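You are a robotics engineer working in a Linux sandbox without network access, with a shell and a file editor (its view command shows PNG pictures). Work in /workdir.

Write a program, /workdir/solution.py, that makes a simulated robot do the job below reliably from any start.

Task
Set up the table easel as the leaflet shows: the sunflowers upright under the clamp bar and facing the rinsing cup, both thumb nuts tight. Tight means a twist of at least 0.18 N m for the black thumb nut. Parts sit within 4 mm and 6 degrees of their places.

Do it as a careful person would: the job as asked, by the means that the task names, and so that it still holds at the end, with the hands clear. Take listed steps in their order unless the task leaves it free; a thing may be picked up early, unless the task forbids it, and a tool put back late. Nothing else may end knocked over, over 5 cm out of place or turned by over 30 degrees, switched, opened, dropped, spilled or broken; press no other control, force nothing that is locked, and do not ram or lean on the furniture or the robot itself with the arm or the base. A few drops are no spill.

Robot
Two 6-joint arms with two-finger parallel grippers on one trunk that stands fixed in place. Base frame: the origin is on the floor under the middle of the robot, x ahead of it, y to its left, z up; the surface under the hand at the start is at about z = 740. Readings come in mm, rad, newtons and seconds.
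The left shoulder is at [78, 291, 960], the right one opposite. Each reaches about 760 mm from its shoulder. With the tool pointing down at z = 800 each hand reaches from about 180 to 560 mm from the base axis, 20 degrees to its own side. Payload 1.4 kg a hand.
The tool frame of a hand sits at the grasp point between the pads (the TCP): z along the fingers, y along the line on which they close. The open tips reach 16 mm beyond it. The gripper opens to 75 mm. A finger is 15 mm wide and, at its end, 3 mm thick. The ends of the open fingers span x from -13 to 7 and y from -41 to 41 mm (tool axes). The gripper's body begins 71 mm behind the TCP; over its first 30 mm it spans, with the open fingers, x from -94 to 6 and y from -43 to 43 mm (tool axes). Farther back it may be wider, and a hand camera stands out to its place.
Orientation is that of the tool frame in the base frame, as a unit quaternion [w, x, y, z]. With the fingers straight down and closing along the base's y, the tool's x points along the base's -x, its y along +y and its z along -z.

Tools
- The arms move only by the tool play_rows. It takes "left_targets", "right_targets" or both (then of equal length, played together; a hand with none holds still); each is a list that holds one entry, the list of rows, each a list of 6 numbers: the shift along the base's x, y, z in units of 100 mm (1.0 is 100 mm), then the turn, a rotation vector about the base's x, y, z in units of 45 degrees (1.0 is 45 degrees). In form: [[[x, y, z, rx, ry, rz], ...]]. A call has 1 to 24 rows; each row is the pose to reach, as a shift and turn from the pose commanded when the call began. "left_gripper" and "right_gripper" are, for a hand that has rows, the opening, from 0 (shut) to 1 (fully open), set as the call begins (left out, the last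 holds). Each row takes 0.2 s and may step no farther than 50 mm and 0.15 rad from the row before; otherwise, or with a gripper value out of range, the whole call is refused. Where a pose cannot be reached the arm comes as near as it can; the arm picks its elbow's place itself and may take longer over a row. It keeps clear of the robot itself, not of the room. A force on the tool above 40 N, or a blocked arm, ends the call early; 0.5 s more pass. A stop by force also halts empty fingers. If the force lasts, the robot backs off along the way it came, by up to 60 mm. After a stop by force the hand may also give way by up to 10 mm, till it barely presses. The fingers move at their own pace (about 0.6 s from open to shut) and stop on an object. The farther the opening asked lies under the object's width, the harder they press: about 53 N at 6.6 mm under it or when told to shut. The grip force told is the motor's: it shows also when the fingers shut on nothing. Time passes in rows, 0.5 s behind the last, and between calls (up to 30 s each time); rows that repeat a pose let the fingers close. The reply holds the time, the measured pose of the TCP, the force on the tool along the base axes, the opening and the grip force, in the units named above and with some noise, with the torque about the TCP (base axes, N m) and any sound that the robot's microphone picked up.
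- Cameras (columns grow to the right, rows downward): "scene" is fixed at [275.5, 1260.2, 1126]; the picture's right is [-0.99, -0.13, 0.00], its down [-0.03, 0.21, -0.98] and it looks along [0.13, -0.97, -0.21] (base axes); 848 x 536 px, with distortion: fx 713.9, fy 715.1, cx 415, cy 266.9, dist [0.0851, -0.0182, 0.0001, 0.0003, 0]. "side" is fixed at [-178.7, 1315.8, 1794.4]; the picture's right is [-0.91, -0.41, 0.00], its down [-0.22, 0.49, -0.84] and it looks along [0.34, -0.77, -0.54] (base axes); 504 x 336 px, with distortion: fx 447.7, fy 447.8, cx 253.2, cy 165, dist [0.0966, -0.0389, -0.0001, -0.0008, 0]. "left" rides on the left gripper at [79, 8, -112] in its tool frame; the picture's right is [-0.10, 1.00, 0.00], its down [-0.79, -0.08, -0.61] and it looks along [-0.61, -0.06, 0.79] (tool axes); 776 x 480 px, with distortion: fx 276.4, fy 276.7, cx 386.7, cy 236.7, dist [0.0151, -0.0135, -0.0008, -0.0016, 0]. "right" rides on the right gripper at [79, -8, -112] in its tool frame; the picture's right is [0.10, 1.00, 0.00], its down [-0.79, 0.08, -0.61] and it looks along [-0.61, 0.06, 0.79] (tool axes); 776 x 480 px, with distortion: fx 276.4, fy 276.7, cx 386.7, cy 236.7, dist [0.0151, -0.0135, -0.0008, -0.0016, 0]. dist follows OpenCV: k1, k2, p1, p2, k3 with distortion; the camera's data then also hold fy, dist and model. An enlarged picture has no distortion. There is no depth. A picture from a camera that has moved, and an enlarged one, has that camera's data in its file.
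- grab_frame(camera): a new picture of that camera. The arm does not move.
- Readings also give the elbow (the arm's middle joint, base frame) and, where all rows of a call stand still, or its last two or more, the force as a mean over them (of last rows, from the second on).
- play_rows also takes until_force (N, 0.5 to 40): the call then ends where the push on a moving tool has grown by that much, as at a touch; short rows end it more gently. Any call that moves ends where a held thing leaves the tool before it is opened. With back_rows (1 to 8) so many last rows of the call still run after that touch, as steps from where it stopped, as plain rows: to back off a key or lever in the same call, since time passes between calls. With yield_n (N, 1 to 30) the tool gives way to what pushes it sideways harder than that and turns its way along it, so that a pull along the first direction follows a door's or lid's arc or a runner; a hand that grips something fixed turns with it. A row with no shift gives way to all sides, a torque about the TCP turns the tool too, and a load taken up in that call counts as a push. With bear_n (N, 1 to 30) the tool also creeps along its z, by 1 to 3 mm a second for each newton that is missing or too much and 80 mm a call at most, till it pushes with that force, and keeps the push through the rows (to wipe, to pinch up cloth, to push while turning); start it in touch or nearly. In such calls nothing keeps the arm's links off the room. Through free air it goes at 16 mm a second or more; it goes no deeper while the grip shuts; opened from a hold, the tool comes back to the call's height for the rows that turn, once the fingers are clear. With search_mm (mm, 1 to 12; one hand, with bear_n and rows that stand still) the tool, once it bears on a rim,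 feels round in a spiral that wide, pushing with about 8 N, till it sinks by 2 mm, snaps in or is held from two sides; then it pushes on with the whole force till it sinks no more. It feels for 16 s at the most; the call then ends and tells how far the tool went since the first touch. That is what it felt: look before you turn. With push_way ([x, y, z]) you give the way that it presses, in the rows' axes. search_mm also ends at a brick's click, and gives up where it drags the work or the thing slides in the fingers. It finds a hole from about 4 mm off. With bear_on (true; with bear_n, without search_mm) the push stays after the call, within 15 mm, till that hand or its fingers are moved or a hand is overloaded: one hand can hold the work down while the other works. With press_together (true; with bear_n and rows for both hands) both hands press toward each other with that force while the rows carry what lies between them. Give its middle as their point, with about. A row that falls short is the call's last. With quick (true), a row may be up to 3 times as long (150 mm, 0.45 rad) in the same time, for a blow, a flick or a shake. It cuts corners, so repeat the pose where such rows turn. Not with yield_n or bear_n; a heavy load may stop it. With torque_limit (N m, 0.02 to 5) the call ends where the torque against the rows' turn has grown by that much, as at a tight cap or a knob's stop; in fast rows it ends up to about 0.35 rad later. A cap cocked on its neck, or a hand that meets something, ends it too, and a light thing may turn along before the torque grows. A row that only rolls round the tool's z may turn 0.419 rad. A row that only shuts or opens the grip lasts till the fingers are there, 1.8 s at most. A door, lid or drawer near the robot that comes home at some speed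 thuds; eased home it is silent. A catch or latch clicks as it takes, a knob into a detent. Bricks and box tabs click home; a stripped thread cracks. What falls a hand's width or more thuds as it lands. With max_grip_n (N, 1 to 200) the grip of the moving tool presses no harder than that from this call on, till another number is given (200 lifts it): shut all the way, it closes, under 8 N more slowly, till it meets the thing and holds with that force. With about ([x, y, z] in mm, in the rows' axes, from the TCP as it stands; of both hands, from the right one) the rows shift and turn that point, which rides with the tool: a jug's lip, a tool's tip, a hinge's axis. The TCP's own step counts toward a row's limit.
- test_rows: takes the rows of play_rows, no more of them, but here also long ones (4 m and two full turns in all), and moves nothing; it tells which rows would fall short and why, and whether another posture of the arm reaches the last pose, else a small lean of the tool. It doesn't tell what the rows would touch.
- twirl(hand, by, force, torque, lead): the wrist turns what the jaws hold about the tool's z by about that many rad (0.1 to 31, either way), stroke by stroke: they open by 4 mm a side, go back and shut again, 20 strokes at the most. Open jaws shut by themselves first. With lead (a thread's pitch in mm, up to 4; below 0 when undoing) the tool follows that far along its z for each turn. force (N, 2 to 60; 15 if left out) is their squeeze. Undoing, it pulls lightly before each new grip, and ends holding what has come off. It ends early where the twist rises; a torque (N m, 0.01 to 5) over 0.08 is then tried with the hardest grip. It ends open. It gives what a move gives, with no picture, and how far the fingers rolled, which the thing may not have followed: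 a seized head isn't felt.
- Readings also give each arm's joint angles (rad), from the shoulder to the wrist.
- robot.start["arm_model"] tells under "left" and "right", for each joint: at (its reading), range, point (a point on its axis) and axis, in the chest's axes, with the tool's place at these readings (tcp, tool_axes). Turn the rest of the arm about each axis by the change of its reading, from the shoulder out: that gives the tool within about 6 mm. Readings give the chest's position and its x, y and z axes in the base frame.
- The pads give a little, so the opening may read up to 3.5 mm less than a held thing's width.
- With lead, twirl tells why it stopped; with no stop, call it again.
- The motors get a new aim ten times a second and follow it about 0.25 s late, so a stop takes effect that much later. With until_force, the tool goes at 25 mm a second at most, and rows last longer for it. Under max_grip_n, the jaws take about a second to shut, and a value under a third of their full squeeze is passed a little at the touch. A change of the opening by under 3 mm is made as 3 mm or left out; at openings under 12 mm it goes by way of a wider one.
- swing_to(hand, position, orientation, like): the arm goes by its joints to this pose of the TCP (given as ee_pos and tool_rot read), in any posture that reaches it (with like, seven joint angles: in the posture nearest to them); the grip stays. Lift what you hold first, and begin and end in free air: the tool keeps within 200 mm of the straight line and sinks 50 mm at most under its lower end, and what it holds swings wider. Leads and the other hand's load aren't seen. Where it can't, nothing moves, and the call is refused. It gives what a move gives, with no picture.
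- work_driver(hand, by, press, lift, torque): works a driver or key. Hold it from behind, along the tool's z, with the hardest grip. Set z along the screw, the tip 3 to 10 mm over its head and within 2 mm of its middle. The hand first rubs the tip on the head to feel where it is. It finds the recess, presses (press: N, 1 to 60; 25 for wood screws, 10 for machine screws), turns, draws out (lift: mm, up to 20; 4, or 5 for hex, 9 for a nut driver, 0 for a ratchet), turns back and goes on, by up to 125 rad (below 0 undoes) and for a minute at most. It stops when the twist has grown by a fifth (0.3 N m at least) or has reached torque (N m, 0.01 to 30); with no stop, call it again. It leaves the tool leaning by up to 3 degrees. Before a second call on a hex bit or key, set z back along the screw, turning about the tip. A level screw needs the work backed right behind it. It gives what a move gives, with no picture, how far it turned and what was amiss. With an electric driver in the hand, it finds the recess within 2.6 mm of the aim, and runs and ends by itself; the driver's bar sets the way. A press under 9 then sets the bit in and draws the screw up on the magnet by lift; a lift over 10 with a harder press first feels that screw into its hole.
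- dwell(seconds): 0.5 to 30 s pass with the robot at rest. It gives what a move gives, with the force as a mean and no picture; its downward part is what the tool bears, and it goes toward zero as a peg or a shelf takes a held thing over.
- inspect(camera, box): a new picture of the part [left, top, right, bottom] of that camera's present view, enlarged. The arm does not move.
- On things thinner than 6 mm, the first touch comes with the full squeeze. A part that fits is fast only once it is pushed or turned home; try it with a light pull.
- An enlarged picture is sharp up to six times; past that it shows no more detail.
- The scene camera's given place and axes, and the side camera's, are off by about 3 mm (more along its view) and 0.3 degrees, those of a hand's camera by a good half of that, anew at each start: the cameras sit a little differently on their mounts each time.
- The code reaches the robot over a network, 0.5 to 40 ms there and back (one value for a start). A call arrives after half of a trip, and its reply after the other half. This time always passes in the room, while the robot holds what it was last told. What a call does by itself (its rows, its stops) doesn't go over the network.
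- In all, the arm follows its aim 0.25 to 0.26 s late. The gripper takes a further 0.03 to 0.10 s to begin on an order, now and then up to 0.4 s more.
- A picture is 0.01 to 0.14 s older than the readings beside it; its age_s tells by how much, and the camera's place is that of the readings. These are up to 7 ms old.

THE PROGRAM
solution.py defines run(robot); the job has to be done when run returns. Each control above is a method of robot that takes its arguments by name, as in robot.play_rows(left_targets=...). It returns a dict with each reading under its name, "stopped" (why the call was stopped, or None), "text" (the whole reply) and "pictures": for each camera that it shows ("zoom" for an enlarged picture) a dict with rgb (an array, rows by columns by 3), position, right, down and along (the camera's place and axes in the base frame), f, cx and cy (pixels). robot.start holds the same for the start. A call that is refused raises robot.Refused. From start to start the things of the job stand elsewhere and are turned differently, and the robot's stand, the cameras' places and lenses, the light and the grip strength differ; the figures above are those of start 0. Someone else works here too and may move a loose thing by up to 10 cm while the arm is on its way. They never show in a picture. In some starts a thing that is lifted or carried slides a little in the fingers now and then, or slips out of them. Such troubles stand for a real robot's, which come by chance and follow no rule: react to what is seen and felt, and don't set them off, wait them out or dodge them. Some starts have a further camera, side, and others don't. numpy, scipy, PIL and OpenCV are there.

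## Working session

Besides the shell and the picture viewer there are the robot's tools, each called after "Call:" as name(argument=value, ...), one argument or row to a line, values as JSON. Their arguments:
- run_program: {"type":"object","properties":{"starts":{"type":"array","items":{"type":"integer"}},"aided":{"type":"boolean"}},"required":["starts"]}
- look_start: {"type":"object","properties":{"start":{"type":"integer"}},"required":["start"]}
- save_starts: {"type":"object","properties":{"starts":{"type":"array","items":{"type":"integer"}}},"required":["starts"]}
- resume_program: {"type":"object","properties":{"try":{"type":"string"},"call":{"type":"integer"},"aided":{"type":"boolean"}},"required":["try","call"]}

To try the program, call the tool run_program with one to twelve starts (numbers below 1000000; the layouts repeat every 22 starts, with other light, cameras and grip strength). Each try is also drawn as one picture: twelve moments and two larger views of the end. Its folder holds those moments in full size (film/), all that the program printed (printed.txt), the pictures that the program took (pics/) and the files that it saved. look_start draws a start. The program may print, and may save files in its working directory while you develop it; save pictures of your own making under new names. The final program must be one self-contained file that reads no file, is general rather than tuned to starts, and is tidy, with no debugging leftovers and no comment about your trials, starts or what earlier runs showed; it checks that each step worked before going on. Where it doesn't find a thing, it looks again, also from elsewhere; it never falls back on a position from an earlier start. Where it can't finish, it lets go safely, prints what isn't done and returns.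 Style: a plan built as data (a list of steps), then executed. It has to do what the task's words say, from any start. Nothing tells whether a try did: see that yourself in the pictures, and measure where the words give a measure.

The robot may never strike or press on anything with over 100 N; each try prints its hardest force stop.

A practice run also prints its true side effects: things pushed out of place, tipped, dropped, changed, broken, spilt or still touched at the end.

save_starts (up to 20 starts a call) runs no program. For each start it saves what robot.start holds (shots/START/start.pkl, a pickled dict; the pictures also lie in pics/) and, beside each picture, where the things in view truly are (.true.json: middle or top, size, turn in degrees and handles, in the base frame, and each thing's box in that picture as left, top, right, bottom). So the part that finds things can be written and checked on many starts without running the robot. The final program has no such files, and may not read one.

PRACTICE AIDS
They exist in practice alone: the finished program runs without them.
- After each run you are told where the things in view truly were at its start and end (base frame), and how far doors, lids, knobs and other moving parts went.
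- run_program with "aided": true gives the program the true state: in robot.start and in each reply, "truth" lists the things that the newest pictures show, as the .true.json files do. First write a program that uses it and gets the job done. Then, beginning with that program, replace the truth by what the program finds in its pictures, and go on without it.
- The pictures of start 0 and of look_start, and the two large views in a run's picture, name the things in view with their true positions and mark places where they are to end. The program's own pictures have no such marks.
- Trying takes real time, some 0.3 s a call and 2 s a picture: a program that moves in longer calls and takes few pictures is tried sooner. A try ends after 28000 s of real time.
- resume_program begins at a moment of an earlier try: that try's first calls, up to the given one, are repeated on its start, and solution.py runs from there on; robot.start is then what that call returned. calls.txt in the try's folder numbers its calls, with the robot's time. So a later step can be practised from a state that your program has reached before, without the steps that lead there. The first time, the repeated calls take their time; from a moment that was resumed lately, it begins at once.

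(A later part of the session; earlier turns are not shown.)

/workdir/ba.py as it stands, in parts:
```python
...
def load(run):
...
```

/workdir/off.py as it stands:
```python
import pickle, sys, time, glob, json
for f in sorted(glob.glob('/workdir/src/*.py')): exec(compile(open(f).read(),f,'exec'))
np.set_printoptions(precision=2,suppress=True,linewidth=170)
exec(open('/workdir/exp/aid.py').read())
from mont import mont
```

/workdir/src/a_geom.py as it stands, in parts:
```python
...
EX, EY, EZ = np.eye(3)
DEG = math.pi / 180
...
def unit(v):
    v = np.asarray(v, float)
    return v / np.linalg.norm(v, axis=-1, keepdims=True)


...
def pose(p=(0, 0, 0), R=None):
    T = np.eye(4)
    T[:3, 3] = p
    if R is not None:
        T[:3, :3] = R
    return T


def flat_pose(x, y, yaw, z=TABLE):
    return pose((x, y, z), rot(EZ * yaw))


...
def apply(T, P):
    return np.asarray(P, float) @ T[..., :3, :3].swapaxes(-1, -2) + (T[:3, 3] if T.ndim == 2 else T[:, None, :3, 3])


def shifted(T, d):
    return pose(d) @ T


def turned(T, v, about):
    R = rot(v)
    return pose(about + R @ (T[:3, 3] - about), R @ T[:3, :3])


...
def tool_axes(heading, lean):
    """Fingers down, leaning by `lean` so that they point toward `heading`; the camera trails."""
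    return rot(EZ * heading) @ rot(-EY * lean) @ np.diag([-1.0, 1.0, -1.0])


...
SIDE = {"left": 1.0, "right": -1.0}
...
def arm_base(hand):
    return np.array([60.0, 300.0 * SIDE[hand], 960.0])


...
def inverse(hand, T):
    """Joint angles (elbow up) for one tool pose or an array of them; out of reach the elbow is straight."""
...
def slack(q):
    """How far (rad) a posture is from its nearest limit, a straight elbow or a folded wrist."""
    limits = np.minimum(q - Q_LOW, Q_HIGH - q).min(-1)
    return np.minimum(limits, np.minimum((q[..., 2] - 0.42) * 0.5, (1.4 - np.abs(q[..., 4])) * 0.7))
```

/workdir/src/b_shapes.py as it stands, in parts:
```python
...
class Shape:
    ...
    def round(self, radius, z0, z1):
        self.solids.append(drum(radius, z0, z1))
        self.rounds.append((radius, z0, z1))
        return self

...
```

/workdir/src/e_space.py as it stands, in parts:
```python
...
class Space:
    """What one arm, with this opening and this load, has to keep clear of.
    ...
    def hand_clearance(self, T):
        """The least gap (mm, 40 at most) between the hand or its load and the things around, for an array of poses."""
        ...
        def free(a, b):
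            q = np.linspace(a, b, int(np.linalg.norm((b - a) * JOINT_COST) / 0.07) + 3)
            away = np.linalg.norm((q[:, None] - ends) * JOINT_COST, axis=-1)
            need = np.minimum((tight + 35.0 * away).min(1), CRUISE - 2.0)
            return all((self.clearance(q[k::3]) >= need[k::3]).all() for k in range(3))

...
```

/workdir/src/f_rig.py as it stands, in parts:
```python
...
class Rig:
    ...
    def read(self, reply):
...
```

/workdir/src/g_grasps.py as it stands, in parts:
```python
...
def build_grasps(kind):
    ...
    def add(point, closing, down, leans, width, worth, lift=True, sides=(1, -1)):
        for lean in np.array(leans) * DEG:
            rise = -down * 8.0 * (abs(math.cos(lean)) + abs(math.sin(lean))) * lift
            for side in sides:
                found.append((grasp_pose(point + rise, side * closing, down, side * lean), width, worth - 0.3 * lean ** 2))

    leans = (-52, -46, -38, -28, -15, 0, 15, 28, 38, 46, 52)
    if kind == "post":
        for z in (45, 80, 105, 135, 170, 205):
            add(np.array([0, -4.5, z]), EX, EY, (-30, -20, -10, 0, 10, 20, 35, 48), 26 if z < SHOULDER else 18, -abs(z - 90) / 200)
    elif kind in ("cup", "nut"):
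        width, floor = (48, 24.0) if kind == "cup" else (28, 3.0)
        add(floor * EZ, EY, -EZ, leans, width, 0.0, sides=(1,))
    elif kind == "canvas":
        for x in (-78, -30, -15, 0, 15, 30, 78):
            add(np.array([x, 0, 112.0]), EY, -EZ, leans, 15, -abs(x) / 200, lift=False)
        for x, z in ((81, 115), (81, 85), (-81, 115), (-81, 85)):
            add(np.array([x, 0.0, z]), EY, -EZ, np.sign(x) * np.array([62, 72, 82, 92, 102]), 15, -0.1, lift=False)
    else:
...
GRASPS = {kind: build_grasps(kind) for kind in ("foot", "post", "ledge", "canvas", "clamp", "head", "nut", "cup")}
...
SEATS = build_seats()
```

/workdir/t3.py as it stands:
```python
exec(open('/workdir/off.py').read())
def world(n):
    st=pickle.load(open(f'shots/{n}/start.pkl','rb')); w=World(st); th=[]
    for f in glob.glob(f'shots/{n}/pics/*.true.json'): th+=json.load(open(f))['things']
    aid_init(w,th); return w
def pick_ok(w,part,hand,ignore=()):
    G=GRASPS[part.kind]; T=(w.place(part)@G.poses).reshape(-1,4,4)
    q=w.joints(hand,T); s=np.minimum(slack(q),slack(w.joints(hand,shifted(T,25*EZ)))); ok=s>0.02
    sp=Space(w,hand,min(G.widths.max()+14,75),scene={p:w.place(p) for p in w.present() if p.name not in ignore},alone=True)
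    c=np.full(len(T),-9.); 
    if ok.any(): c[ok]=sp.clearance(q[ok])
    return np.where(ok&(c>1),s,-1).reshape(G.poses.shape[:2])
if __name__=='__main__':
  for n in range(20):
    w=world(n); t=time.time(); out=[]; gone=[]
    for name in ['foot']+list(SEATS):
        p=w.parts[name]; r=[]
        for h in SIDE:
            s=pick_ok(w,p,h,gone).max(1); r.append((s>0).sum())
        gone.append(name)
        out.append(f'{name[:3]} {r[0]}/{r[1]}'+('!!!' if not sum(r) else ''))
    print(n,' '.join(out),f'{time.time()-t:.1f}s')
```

```bash
cd /workdir && cat > t5.py <<'EOF'
exec(open('/workdir/t3.py').read().split("if __name__")[0])
w=world(5)
def backoff(T,d):
    B=T.copy(); B[...,:3,3]+=d*unit(0.6*EZ-T[...,:3,2]); return B
F0=flat_pose(0,0,0); names=list(SEATS); free={}
for i,name in enumerate(names):
    p=w.parts[name]; G=GRASPS[p.kind]; S=SEATS[name]
    scene={w.parts['foot']:F0,**{w.parts[n]:F0@SEATS[n].pose for n in names[:i]}}
    T=(F0@S.pose@G.poses); n,m=T.shape[:2]; gaps=np.full((n,m),99.)
    for wd in np.unique(G.widths):
        sel=G.widths==wd; t=T[sel].reshape(-1,4,4); op=min(wd+20,75)
        a=Space(w,'left',op,scene={**scene,p:F0@S.pose},alone=True,trunk=False); b=Space(w,'left',wd,scene=scene,alone=True,trunk=False)
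        g=np.min([a.hand_clearance(backoff(t,d)) for d in (0,20,45)]+[b.hand_clearance(shifted(t,EZ*S.entry*s)) for s in (.33,.66,1)],0)
        gaps[sel]=g.reshape(-1,m)
    free[name]=gaps
    print(name,n,m,[(c,(gaps>c).sum()) for c in (1,3,5,8)])
    if name in('ledge','canvas','clamp','cup','post2','head'):
        for k in np.flatnonzero(gaps.max(1)>3)[:: (1 if name in('ledge','cup') else 5)]:
            g=G.poses[k,gaps[k].argmax()]; print('     ',apply(g,PAD),'z',g[:3,2],'x',g[:3,0],round(gaps[k].max(),1),(gaps[k]>3).sum())
pickle.dump(free,open('/tmp/free.pkl','wb'))
EOF
timeout 300 python3 t5.py
```

```text
post1 96 2 [(1, np.int64(90)), (3, np.int64(89)), (5, np.int64(88)), (8, np.int64(78))]
post2 96 2 [(1, np.int64(90)), (3, np.int64(89)), (5, np.int64(88)), (8, np.int64(78))]
      [  0.   -15.43  80.  ] z [ 0.    0.87 -0.5 ] x [0.   0.5  0.87] 7.1 2
      [  0.   -15.43 105.  ] z [ 0.    0.87 -0.5 ] x [ 0.   -0.5  -0.87] 8.5 2
      [  0.   12.5 105. ] z [-0. -1.  0.] x [0. 0. 1.] 9.0 1
      [  0.   -13.77 135.  ] z [ 0.    0.98 -0.17] x [0.   0.17 0.98] 10.0 2
      [  0.   -15.43 170.  ] z [ 0.    0.87 -0.5 ] x [0.   0.5  0.87] 10.0 2
      [  0.   -13.77 170.  ] z [ 0.    0.98 -0.17] x [ 0.   -0.17 -0.98] 10.0 2
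      [  0.   -14.75 170.  ] z [0.   0.94 0.34] x [ 0.   -0.34  0.94] 10.0 2
      [  0.   -14.75 205.  ] z [ 0.    0.94 -0.34] x [ 0.   -0.34 -0.94] 10.0 2
      [  0.   -13.77 205.  ] z [0.   0.98 0.17] x [ 0.   -0.17  0.98] 10.0 2
      [  0.   -15.64 205.  ] z [0.   0.82 0.57] x [ 0.    0.57 -0.82] 10.0 2
ledge 154 1 [(1, np.int64(20)), (3, np.int64(18)), (5, np.int64(16)), (8, np.int64(10))]
      [-96.   -11.    15.23] z [ 0.79  0.   -0.62] x [-0.62  0.   -0.79] 8.9 1
      [-96.   -11.    15.23] z [ 0.79  0.   -0.62] x [0.62 0.   0.79] 8.9 1
      [-96.   -11.    15.31] z [ 0.72  0.   -0.69] x [-0.69  0.   -0.72] 8.9 1
      [-96.   -11.    15.31] z [ 0.72  0.   -0.69] x [0.69 0.   0.72] 8.9 1
      [-96.   -11.    15.23] z [ 0.62  0.   -0.79] x [0.79 0.   0.62] 8.7 1
      [-86.   -11.    15.23] z [ 0.79  0.   -0.62] x [-0.62  0.   -0.79] 7.0 1
      [-86.   -11.    15.23] z [ 0.79  0.   -0.62] x [0.62 0.   0.79] 7.0 1
      [-86.   -11.    15.31] z [ 0.72  0.   -0.69] x [-0.69  0.   -0.72] 3.5 1
      [-86.   -11.    15.31] z [ 0.72  0.   -0.69] x [0.69 0.   0.72] 7.0 1
      [ 86.   -11.    15.31] z [-0.72  0.   -0.69] x [-0.69  0.    0.72] 7.0 1
      [ 86.   -11.    15.31] z [-0.72  0.   -0.69] x [ 0.69  0.   -0.72] 3.5 1
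      [ 86.   -11.    15.23] z [-0.79  0.   -0.62] x [-0.62  0.    0.79] 7.0 1
      [ 86.   -11.    15.23] z [-0.79  0.   -0.62] x [ 0.62  0.   -0.79] 7.0 1
      [ 96.   -11.    15.23] z [-0.62  0.   -0.79] x [-0.79  0.    0.62] 8.7 1
      [ 96.   -11.    15.31] z [-0.72  0.   -0.69] x [-0.69  0.    0.72] 8.9 1
      [ 96.   -11.    15.31] z [-0.72  0.   -0.69] x [ 0.69  0.   -0.72] 8.9 1
      [ 96.   -11.    15.23] z [-0.79  0.   -0.62] x [-0.62  0.    0.79] 8.9 1
      [ 96.   -11.    15.23] z [-0.79  0.   -0.62] x [ 0.62  0.   -0.79] 8.9 1
canvas 194 1 [(1, np.int64(52)), (3, np.int64(16)), (5, np.int64(3)), (8, np.int64(2))]
      [-15.   0. 112.] z [ 0.26  0.   -0.97] x [-0.97  0.   -0.26] 8.8 1
      [ 15.   0. 112.] z [ 0.62  0.   -0.79] x [-0.79  0.   -0.62] 3.5 1
      [81.  0. 85.] z [-1.    0.    0.03] x [0.03 0.   1.  ] 3.7 1
      [-81.   0.  85.] z [1.   0.   0.03] x [-0.03  0.    1.  ] 3.7 1
clamp 154 1 [(1, np.int64(124)), (3, np.int64(117)), (5, np.int64(103)), (8, np.int64(30))]
      [-70.   -12.    14.23] z [ 0.79  0.   -0.62] x [-0.62  0.   -0.79] 7.0 1
      [-70.   -12.    14.23] z [ 0.62  0.   -0.79] x [0.79 0.   0.62] 7.0 1
      [-70. -12.  11.] z [ 0.  0. -1.] x [-1.  0.  0.] 7.0 1
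      [-50.   -12.    14.23] z [ 0.79  0.   -0.62] x [-0.62  0.   -0.79] 7.0 1
      [-50.   -12.    14.23] z [ 0.62  0.   -0.79] x [0.79 0.   0.62] 6.5 1
      [-50. -12.  11.] z [ 0.  0. -1.] x [-1.  0.  0.] 7.0 1
      [-50.   -12.    14.23] z [-0.62  0.   -0.79] x [ 0.79  0.   -0.62] 7.0 1
      [-25.   -12.    14.31] z [ 0.72  0.   -0.69] x [0.69 0.   0.72] 4.8 1
      [-25.  -12.   12.8] z [ 0.26  0.   -0.97] x [-0.97  0.   -0.26] 9.6 1
      [-25.  -12.   12.8] z [-0.26  0.   -0.97] x [ 0.97  0.   -0.26] 9.6 1
      [  0.   -12.    14.23] z [ 0.79  0.   -0.62] x [0.62 0.   0.79] 3.7 1
      [  0.   -12.    13.82] z [ 0.47  0.   -0.88] x [0.88 0.   0.47] 4.9 1
      [  0.  -12.   12.8] z [-0.26  0.   -0.97] x [-0.97  0.    0.26] 9.0 1
      [  0.   -12.    14.31] z [-0.72  0.   -0.69] x [-0.69  0.    0.72] 3.4 1
      [ 25.   -12.    14.23] z [ 0.62  0.   -0.79] x [-0.79  0.   -0.62] 9.5 1
      [ 25. -12.  11.] z [ 0.  0. -1.] x [1. 0. 0.] 9.5 1
      [ 25.   -12.    14.23] z [-0.62  0.   -0.79] x [-0.79  0.    0.62] 5.2 1
      [ 25.   -12.    14.23] z [-0.79  0.   -0.62] x [ 0.62  0.   -0.79] 8.9 1
      [ 50. -12.  11.] z [ 0.  0. -1.] x [-1.  0.  0.] 7.0 1
      [ 50.   -12.    13.82] z [-0.47  0.   -0.88] x [ 0.88  0.   -0.47] 7.0 1
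      [ 50.   -12.    14.23] z [-0.79  0.   -0.62] x [-0.62  0.    0.79] 5.9 1
      [ 70. -12.  11.] z [ 0.  0. -1.] x [-1.  0.  0.] 7.0 1
      [ 70.   -12.    13.82] z [-0.47  0.   -0.88] x [ 0.88  0.   -0.47] 7.0 1
      [ 70.   -12.    14.23] z [-0.79  0.   -0.62] x [-0.62  0.    0.79] 7.0 1
head 55 2 [(1, np.int64(96)), (3, np.int64(94)), (5, np.int64(92)), (8, np.int64(74))]
      [-72.     0.    13.73] z [ 0.79  0.   -0.62] x [-0.62  0.   -0.79] 9.2 2
      [-72.    0.   10.5] z [ 0.  0. -1.] x [-1.  0.  0.] 9.5 2
      [-30.     0.    13.73] z [ 0.62  0.   -0.79] x [-0.79  0.   -0.62] 10.0 2
      [-30.     0.    13.32] z [-0.47  0.   -0.88] x [-0.88  0.    0.47] 7.3 2
      [ 0.    0.   13.32] z [ 0.47  0.   -0.88] x [-0.88  0.   -0.47] 10.0 2
      [ 0.    0.   13.73] z [-0.62  0.   -0.79] x [-0.79  0.    0.62] 6.5 2
      [30.    0.   13.32] z [ 0.47  0.   -0.88] x [-0.88  0.   -0.47] 10.0 2
      [30.    0.   13.73] z [-0.62  0.   -0.79] x [-0.79  0.    0.62] 7.6 2
      [72.   0.  12.3] z [ 0.26  0.   -0.97] x [-0.97  0.   -0.26] 10.0 2
      [72.    0.   13.81] z [-0.72  0.   -0.69] x [-0.69  0.    0.72] 9.2 2
nut1 11 24 [(1, np.int64(242)), (3, np.int64(110)), (5, np.int64(81)), (8, np.int64(0))]
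nut2 11 24 [(1, np.int64(241)), (3, np.int64(109)), (5, np.int64(80)), (8, np.int64(0))]
cup 11 24 [(1, np.int64(38)), (3, np.int64(32)), (5, np.int64(28)), (8, np.int64(19))]
      [ 0.    0.   35.23] z [ 0.2   0.76 -0.62] x [-0.16 -0.59 -0.79] 10.4 7
      [ 0.    0.   35.31] z [ 0.19  0.69 -0.69] x [-0.18 -0.67 -0.72] 10.4 5
      [ 0.    0.   35.23] z [ 0.    0.62 -0.79] x [-0.   -0.79 -0.62] 9.6 1
      [ 0.    0.   35.23] z [ 0.16  0.59 -0.79] x [0.2  0.76 0.62] 10.8 7
      [ 0.    0.   35.31] z [-0.19  0.69 -0.69] x [-0.18  0.67  0.72] 10.8 9
      [ 0.    0.   35.23] z [ 0.    0.79 -0.62] x [0.   0.62 0.79] 7.9 3
```

```bash
cd /workdir && python3 - <<'EOF'
import re
s=open('src/g_grasps.py').read()
old=s[s.index('    elif kind in ("cup", "nut"):'):s.index('    else:\n        middle')]
new='''    elif kind == "nut":
        add(3.0 * EZ, EY, -EZ, leans, 28, 0.0, sides=(1,))
    elif kind == "cup":
        add(24.0 * EZ, EY, -EZ, leans, 48, 0.0, sides=(1,))
        add(32.0 * EZ, EY, -EZ, (46, 52, 58, 64), 48, -0.2, sides=(1,))
    elif kind == "canvas":
        for x in (-30, -15, 0, 15, 30):
            add(np.array([x, 0, 118.0]), EY, -EZ, (-52, -46, -38, -28, -20, -10, 0, 10, 20, 28, 38, 46, 52), 15, -abs(x) / 200, lift=False)
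        for x, z, some in ((83, 118, (15, 28, 40, 52, 62, 72, 82, 92)), (83, 85, (62, 72, 82, 92))):
            for s in (1, -1):
                add(np.array([s * x, 0.0, z]), EY, -EZ, s * np.array(some), 15, -0.2, lift=False)
'''
s=s.replace(old,new); open('src/g_grasps.py','w').write(s)
EOF
sed -i "s/op=min(wd+20,75)/op=min(wd+14,75)/; s/if name in('ledge','canvas','clamp','cup','post2','head')/if name in('canvas',)/; s/else 5)/else 1)/" t5.py; timeout 300 python3 t5.py
cat > t6.py <<'EOF'
exec(open('/workdir/t3.py').read().split("if __name__")[0])
w=world(5); free=pickle.load(open('/tmp/free.pkl','rb'))
xs=np.arange(340,581,30); ys=np.arange(-240,241,40); yaws=np.arange(0,360,15)
F=np.array([flat_pose(x,y,a*DEG) for x in xs for y in ys for a in yaws]); res={}
for name,S in SEATS.items():
    G=GRASPS[w.parts[name].kind]; ok=free[name]>2.5
    if 'nut' in name: ok=ok&(np.arange(11)==5)[:,None]
    L=S.pose@G.poses[ok]
    for h in SIDE:
        T=F[:,None]@L
        s=np.minimum(slack(inverse(h,T)),slack(inverse(h,shifted(T,EZ*(S.entry+12)))))
        wr=T[...,:3,3]-200*T[...,:3,2]; s[(wr[...,0]<230)&(wr[...,2]<930)]=-1
        res[name,h]=(np.sort(s,1)[:,-8] if 'nut' in name else s.max(1)).reshape(len(xs),len(ys),len(yaws))
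pickle.dump(res,open('/tmp/res.pkl','wb'))
def show(t,A):
    print(t); print('     '+' '.join(f'{y:8d}' for y in ys))
    for i,x in enumerate(xs): print(x,' ',' '.join(f'{A[i,j].max():4.2f}@{yaws[A[i,j].argmax()]:3d}' if A[i,j].max()>0 else '       .' for j in range(len(ys))))
best=lambda n:np.maximum(res[n,'left'],res[n,'right'])
show('all but nuts',np.min([best(n) for n in SEATS if 'nut' not in n],0))
show('all',np.min([best(n) for n in SEATS],0))
show('after posts',np.min([best(n) for n in SEATS if 'post' not in n],0))
show('natural hands',np.min([best('post1'),best('post2'),res['ledge','right'],res['canvas','right'],res['clamp','right'],res['head','left'],res['cup','left']],0))
show('natural after posts + twirl',np.min([res['nut1','left'],res['nut2','left'],res['ledge','right'],res['canvas','right'],res['clamp','right'],res['head','left'],res['cup','left']],0))
EOF
timeout 500 python3 t6.py
```

```text
post1 96 2 [(1, np.int64(90)), (3, np.int64(89)), (5, np.int64(86)), (8, np.int64(0))]
post2 96 2 [(1, np.int64(90)), (3, np.int64(89)), (5, np.int64(86)), (8, np.int64(0))]
ledge 154 1 [(1, np.int64(20)), (3, np.int64(18)), (5, np.int64(16)), (8, np.int64(0))]
canvas 178 1 [(1, np.int64(60)), (3, np.int64(54)), (5, np.int64(19)), (8, np.int64(0))]
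      [-30.   0. 118.] z [ 0.17  0.   -0.98] x [-0.98  0.   -0.17] 3.5 1
      [-30.   0. 118.] z [-0.62  0.   -0.79] x [ 0.79  0.   -0.62] 3.7 1
      [-30.   0. 118.] z [-0.72  0.   -0.69] x [ 0.69  0.   -0.72] 5.9 1
      [-15.   0. 118.] z [ 0.34  0.   -0.94] x [-0.94  0.   -0.34] 5.9 1
      [-15.   0. 118.] z [ 0.17  0.   -0.98] x [-0.98  0.   -0.17] 4.3 1
      [-15.   0. 118.] z [-0.47  0.   -0.88] x [ 0.88  0.   -0.47] 6.1 1
      [-15.   0. 118.] z [-0.62  0.   -0.79] x [ 0.79  0.   -0.62] 5.3 1
      [  0.   0. 118.] z [ 0.47  0.   -0.88] x [-0.88  0.   -0.47] 6.5 1
      [  0.   0. 118.] z [ 0.34  0.   -0.94] x [-0.94  0.   -0.34] 6.5 1
      [  0.   0. 118.] z [-0.34  0.   -0.94] x [ 0.94  0.   -0.34] 6.5 1
      [  0.   0. 118.] z [-0.47  0.   -0.88] x [ 0.88  0.   -0.47] 6.5 1
      [ 15.   0. 118.] z [ 0.62  0.   -0.79] x [-0.79  0.   -0.62] 6.1 1
      [ 15.   0. 118.] z [ 0.47  0.   -0.88] x [-0.88  0.   -0.47] 6.1 1
      [ 15.   0. 118.] z [-0.17  0.   -0.98] x [ 0.98  0.   -0.17] 4.3 1
      [ 15.   0. 118.] z [-0.34  0.   -0.94] x [ 0.94  0.   -0.34] 5.9 1
      [ 30.   0. 118.] z [ 0.72  0.   -0.69] x [-0.69  0.   -0.72] 4.1 1
      [ 30.   0. 118.] z [ 0.62  0.   -0.79] x [-0.79  0.   -0.62] 3.7 1
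      [ 30.   0. 118.] z [-0.17  0.   -0.98] x [ 0.98  0.   -0.17] 3.5 1
      [ 83.   0. 118.] z [-0.26  0.   -0.97] x [-0.97  0.    0.26] 4.2 1
      [ 83.   0. 118.] z [-0.47  0.   -0.88] x [-0.88  0.    0.47] 3.2 1
      [ 83.   0. 118.] z [-0.88  0.   -0.47] x [-0.47  0.    0.88] 3.2 1
      [ 83.   0. 118.] z [-0.88  0.   -0.47] x [ 0.47  0.   -0.88] 3.2 1
      [ 83.   0. 118.] z [-0.95  0.   -0.31] x [-0.31  0.    0.95] 3.9 1
      [ 83.   0. 118.] z [-0.95  0.   -0.31] x [ 0.31  0.   -0.95] 3.9 1
      [ 83.   0. 118.] z [-0.99  0.   -0.14] x [-0.14  0.    0.99] 5.0 1
      [ 83.   0. 118.] z [-0.99  0.   -0.14] x [ 0.14  0.   -0.99] 5.0 1
      [ 83.   0. 118.] z [-1.    0.    0.03] x [0.03 0.   1.  ] 5.7 1
      [ 83.   0. 118.] z [-1.    0.    0.03] x [-0.03  0.   -1.  ] 5.7 1
      [-83.   0. 118.] z [ 0.26  0.   -0.97] x [0.97 0.   0.26] 4.2 1
      [-83.   0. 118.] z [ 0.47  0.   -0.88] x [0.88 0.   0.47] 3.2 1
      [-83.   0. 118.] z [ 0.88  0.   -0.47] x [-0.47  0.   -0.88] 3.2 1
      [-83.   0. 118.] z [ 0.88  0.   -0.47] x [0.47 0.   0.88] 3.2 1
      [-83.   0. 118.] z [ 0.95  0.   -0.31] x [-0.31  0.   -0.95] 3.9 1
      [-83.   0. 118.] z [ 0.95  0.   -0.31] x [0.31 0.   0.95] 3.9 1
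      [-83.   0. 118.] z [ 0.99  0.   -0.14] x [-0.14  0.   -0.99] 5.0 1
      [-83.   0. 118.] z [ 0.99  0.   -0.14] x [0.14 0.   0.99] 5.0 1
      [-83.   0. 118.] z [1.   0.   0.03] x [ 0.03  0.   -1.  ] 5.7 1
      [-83.   0. 118.] z [1.   0.   0.03] x [-0.03  0.    1.  ] 5.7 1
      [83.  0. 85.] z [-0.88  0.   -0.47] x [-0.47  0.    0.88] 3.2 1
      [83.  0. 85.] z [-0.88  0.   -0.47] x [ 0.47  0.   -0.88] 3.2 1
      [83.  0. 85.] z [-0.95  0.   -0.31] x [-0.31  0.    0.95] 3.9 1
      [83.  0. 85.] z [-0.95  0.   -0.31] x [ 0.31  0.   -0.95] 3.9 1
      [83.  0. 85.] z [-0.99  0.   -0.14] x [-0.14  0.    0.99] 5.0 1
      [83.  0. 85.] z [-0.99  0.   -0.14] x [ 0.14  0.   -0.99] 5.0 1
      [83.  0. 85.] z [-1.    0.    0.03] x [0.03 0.   1.  ] 5.7 1
      [83.  0. 85.] z [-1.    0.    0.03] x [-0.03  0.   -1.  ] 5.7 1
      [-83.   0.  85.] z [ 0.88  0.   -0.47] x [-0.47  0.   -0.88] 3.2 1
      [-83.   0.  85.] z [ 0.88  0.   -0.47] x [0.47 0.   0.88] 3.2 1
      [-83.   0.  85.] z [ 0.95  0.   -0.31] x [-0.31  0.   -0.95] 3.9 1
      [-83.   0.  85.] z [ 0.95  0.   -0.31] x [0.31 0.   0.95] 3.9 1
      [-83.   0.  85.] z [ 0.99  0.   -0.14] x [-0.14  0.   -0.99] 5.0 1
      [-83.   0.  85.] z [ 0.99  0.   -0.14] x [0.14 0.   0.99] 5.0 1
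      [-83.   0.  85.] z [1.   0.   0.03] x [ 0.03  0.   -1.  ] 5.7 1
      [-83.   0.  85.] z [1.   0.   0.03] x [-0.03  0.    1.  ] 5.7 1
clamp 154 1 [(1, np.int64(124)), (3, np.int64(115)), (5, np.int64(99)), (8, np.int64(0))]
head 55 2 [(1, np.int64(96)), (3, np.int64(92)), (5, np.int64(78)), (8, np.int64(0))]
nut1 11 24 [(1, np.int64(246)), (3, np.int64(90)), (5, np.int64(63)), (8, np.int64(0))]
nut2 11 24 [(1, np.int64(245)), (3, np.int64(89)), (5, np.int64(62)), (8, np.int64(0))]
cup 15 24 [(1, np.int64(65)), (3, np.int64(57)), (5, np.int64(53)), (8, np.int64(0))]
all but nuts
         -240     -200     -160     -120      -80      -40        0       40       80      120      160      200      240
340   0.34@135 0.34@255 0.40@255 0.41@300 0.45@135 0.50@150 0.48@165 0.50@ 30 0.45@ 45 0.41@240 0.40@285 0.34@285 0.34@ 45
370   0.37@ 45 0.39@285 0.46@ 60 0.49@300 0.52@300 0.55@150 0.49@210 0.55@ 30 0.52@240 0.49@240 0.46@120 0.39@255 0.37@135
400   0.46@ 45 0.45@285 0.49@240 0.51@285 0.54@285 0.56@315 0.56@240 0.56@225 0.54@255 0.51@255 0.49@300 0.45@255 0.46@135
430   0.50@ 45 0.50@ 45 0.52@300 0.55@315 0.60@315 0.67@315 0.67@240 0.67@225 0.60@225 0.55@225 0.52@240 0.50@135 0.50@135
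460   0.52@225 0.54@225 0.51@225 0.56@315 0.63@315 0.69@315 0.69@225 0.69@225 0.63@225 0.56@225 0.51@315 0.54@315 0.52@315
490   0.51@225 0.58@225 0.63@225 0.65@225 0.68@225 0.69@225 0.68@225 0.69@315 0.68@315 0.65@315 0.63@315 0.58@315 0.51@315
520   0.48@225 0.57@225 0.59@225 0.64@225 0.67@225 0.65@225 0.62@225 0.65@315 0.67@315 0.64@315 0.59@315 0.57@315 0.48@315
550   0.41@225 0.51@225 0.58@225 0.62@225 0.61@225 0.59@225 0.56@225 0.59@315 0.61@315 0.62@315 0.58@315 0.51@315 0.41@315
580   0.35@225 0.45@225 0.52@225 0.55@225 0.54@225 0.52@225 0.48@225 0.52@315 0.54@315 0.55@315 0.52@315 0.45@315 0.35@315
all
         -240     -200     -160     -120      -80      -40        0       40       80      120      160      200      240
340          .        .        .        .        .        .        .        .        .        .        .        .        .
370          .        .        .        .        .        .        .        .        .        .        .        .        .
400          .        .        .        .        .        .        .        .        .        .        .        .        .
430          .        .        .        .        .        .        .        .        .        .        .        .        .
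460          .        .        .        .        .        .        .        .        .        .        .        .        .
490          .        .        .        .        .        .        .        .        .        .        .        .        .
520          .        .        .        .        .        .        .        .        .        .        .        .        .
550          .        .        .        .        .        .        .        .        .        .        .        .        .
580          .        .        .        .        .        .        .        .        .        .        .        .        .
after posts
         -240     -200     -160     -120      -80      -40        0       40       80      120      160      200      240
340          .        .        .        .        .        .        .        .        .        .        .        .        .
370          .        .        .        .        .        .        .        .        .        .        .        .        .
400          .        .        .        .        .        .        .        .        .        .        .        .        .
430          .        .        .        .        .        .        .        .        .        .        .        .        .
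460          .        .        .        .        .        .        .        .        .        .        .        .        .
490          .        .        .        .        .        .        .        .        .        .        .        .        .
520          .        .        .        .        .        .        .        .        .        .        .        .        .
550          .        .        .        .        .        .        .        .        .        .        .        .        .
580          .        .        .        .        .        .        .        .        .        .        .        .        .
natural hands
         -240     -200     -160     -120      -80      -40        0       40       80      120      160      200      240
340   0.19@150 0.23@165 0.31@165 0.37@255 0.40@255 0.42@255 0.44@255 0.42@195 0.38@285 0.39@285 0.39@285 0.32@ 45 0.34@ 45
370   0.27@150 0.24@150 0.32@165 0.32@165 0.40@180 0.39@255 0.42@270 0.41@195 0.39@270 0.43@210 0.36@ 30 0.38@225 0.36@ 45
400   0.25@150 0.32@150 0.27@165 0.31@165 0.39@180 0.36@270 0.41@195 0.43@270 0.43@270 0.42@210 0.36@210 0.41@225 0.37@ 45
430   0.19@150 0.32@150 0.34@150 0.31@165 0.38@180 0.37@165 0.40@195 0.42@270 0.40@270 0.42@210 0.37@210 0.43@225 0.32@ 45
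460   0.10@150 0.31@150 0.37@150 0.34@150 0.36@180 0.38@165 0.38@195 0.38@195 0.39@210 0.42@210 0.37@225 0.37@225 0.26@240
490          . 0.24@150 0.37@150 0.35@150 0.34@165 0.37@165 0.34@195 0.37@195 0.35@210 0.41@210 0.35@210 0.30@225 0.14@240
520          . 0.14@150 0.28@150 0.36@150 0.33@165 0.37@165 0.29@195 0.37@195 0.33@195 0.39@210 0.32@225 0.21@225        .
550          .        . 0.09@150 0.24@165 0.33@165 0.31@165 0.21@195 0.36@195 0.33@195 0.33@210 0.26@225 0.07@225        .
580          .        .        . 0.12@165 0.22@165 0.22@165 0.09@195 0.26@195 0.22@195 0.24@210 0.13@225        .        .
natural after posts + twirl
         -240     -200     -160     -120      -80      -40        0       40       80      120      160      200      240
340          .        .        .        .        .        .        .        .        .        .        .        .        .
370          .        .        .        .        .        .        .        .        .        .        .        .        .
400          .        .        .        .        .        .        .        .        .        .        .        .        .
430          .        .        .        .        .        .        .        .        .        .        .        .        .
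460          .        .        .        .        .        .        .        .        .        .        .        .        .
490          .        .        .        .        .        .        .        .        .        .        .        .        .
520          .        .        .        .        .        .        .        .        .        .        .        .        .
550          .        .        .        .        .        .        .        .        .        .        .        .        .
580          .        .        .        .        .        .        .        .        .        .        .        .        .
```

```bash
cd /workdir && cat > t7.py <<'EOF'
exec(open('/workdir/t3.py').read().split("if __name__")[0])
free=pickle.load(open('/tmp/free.pkl','rb')); print(free['nut1'][5])
for z in (1000,1010,1020,1030):
  for lean in (0,10,20,30):
    out=[]
    for R in range(200,620,30):
        p=arm_base('left')*(1,1,0)+(R,0,z)
        T=np.array([turned(pose(p,tool_axes(0,lean*DEG)),EZ*a*DEG,p) for a in range(-180,180,5)])
        ok=slack(inverse('left',T))>0.03
        k=36; lo=hi=k
        if not ok[k]: out.append(0); continue
        while lo>0 and ok[lo-1]: lo-=1
        while hi<71 and ok[hi+1]: hi+=1
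        out.append((hi-lo)*5)
    print(z,lean,' '.join(f'{o:4d}' for o in out))
print('       ',' '.join(f'{o:4d}' for o in range(200,620,30)))
EOF
python3 t7.py
```

```text
[5.84 5.84 3.   3.   3.   3.   3.   3.   3.   3.   3.   5.84 5.84 5.84 3.   3.   3.   3.   3.   3.   3.   3.   3.   5.84]
1000 0  250  250  240  240  240    0    0    0    0    0    0    0    0    0
1000 10  220  230  230  230  230  210  170  120    0    0    0    0    0    0
1000 20  190  190  200  200  190  180  170  150  130   90    0    0    0    0
1000 30  170  170  180  180  180  170  160  150  140  130  100   40    0    0
1010 0  250  250  240  240    0    0    0    0    0    0    0    0    0    0
1010 10  190  210  210  210  200  180  140   70    0    0    0    0    0    0
1010 20  170  180  180  180  180  170  160  140  110   70    0    0    0    0
1010 30  160  170  170  170  170  160  160  150  140  120   90   10    0    0
1020 0  170  250  240    0    0    0    0    0    0    0    0    0    0    0
1020 10  170  180  190  190  170  150  110    0    0    0    0    0    0    0
1020 20  160  170  170  170  170  160  150  130  100   50    0    0    0    0
1020 30  150  160  160  160  160  160  150  140  130  110   80    0    0    0
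1030 0    0    0    0    0    0    0    0    0    0    0    0    0    0    0
1030 10  140  160  160  160  150  120   60    0    0    0    0    0    0    0
1030 20  140  150  160  160  150  150  130  110   80    0    0    0    0    0
1030 30  140  150  150  160  150  150  140  130  120  100   60    0    0    0
         200  230  260  290  320  350  380  410  440  470  500  530  560  590
```

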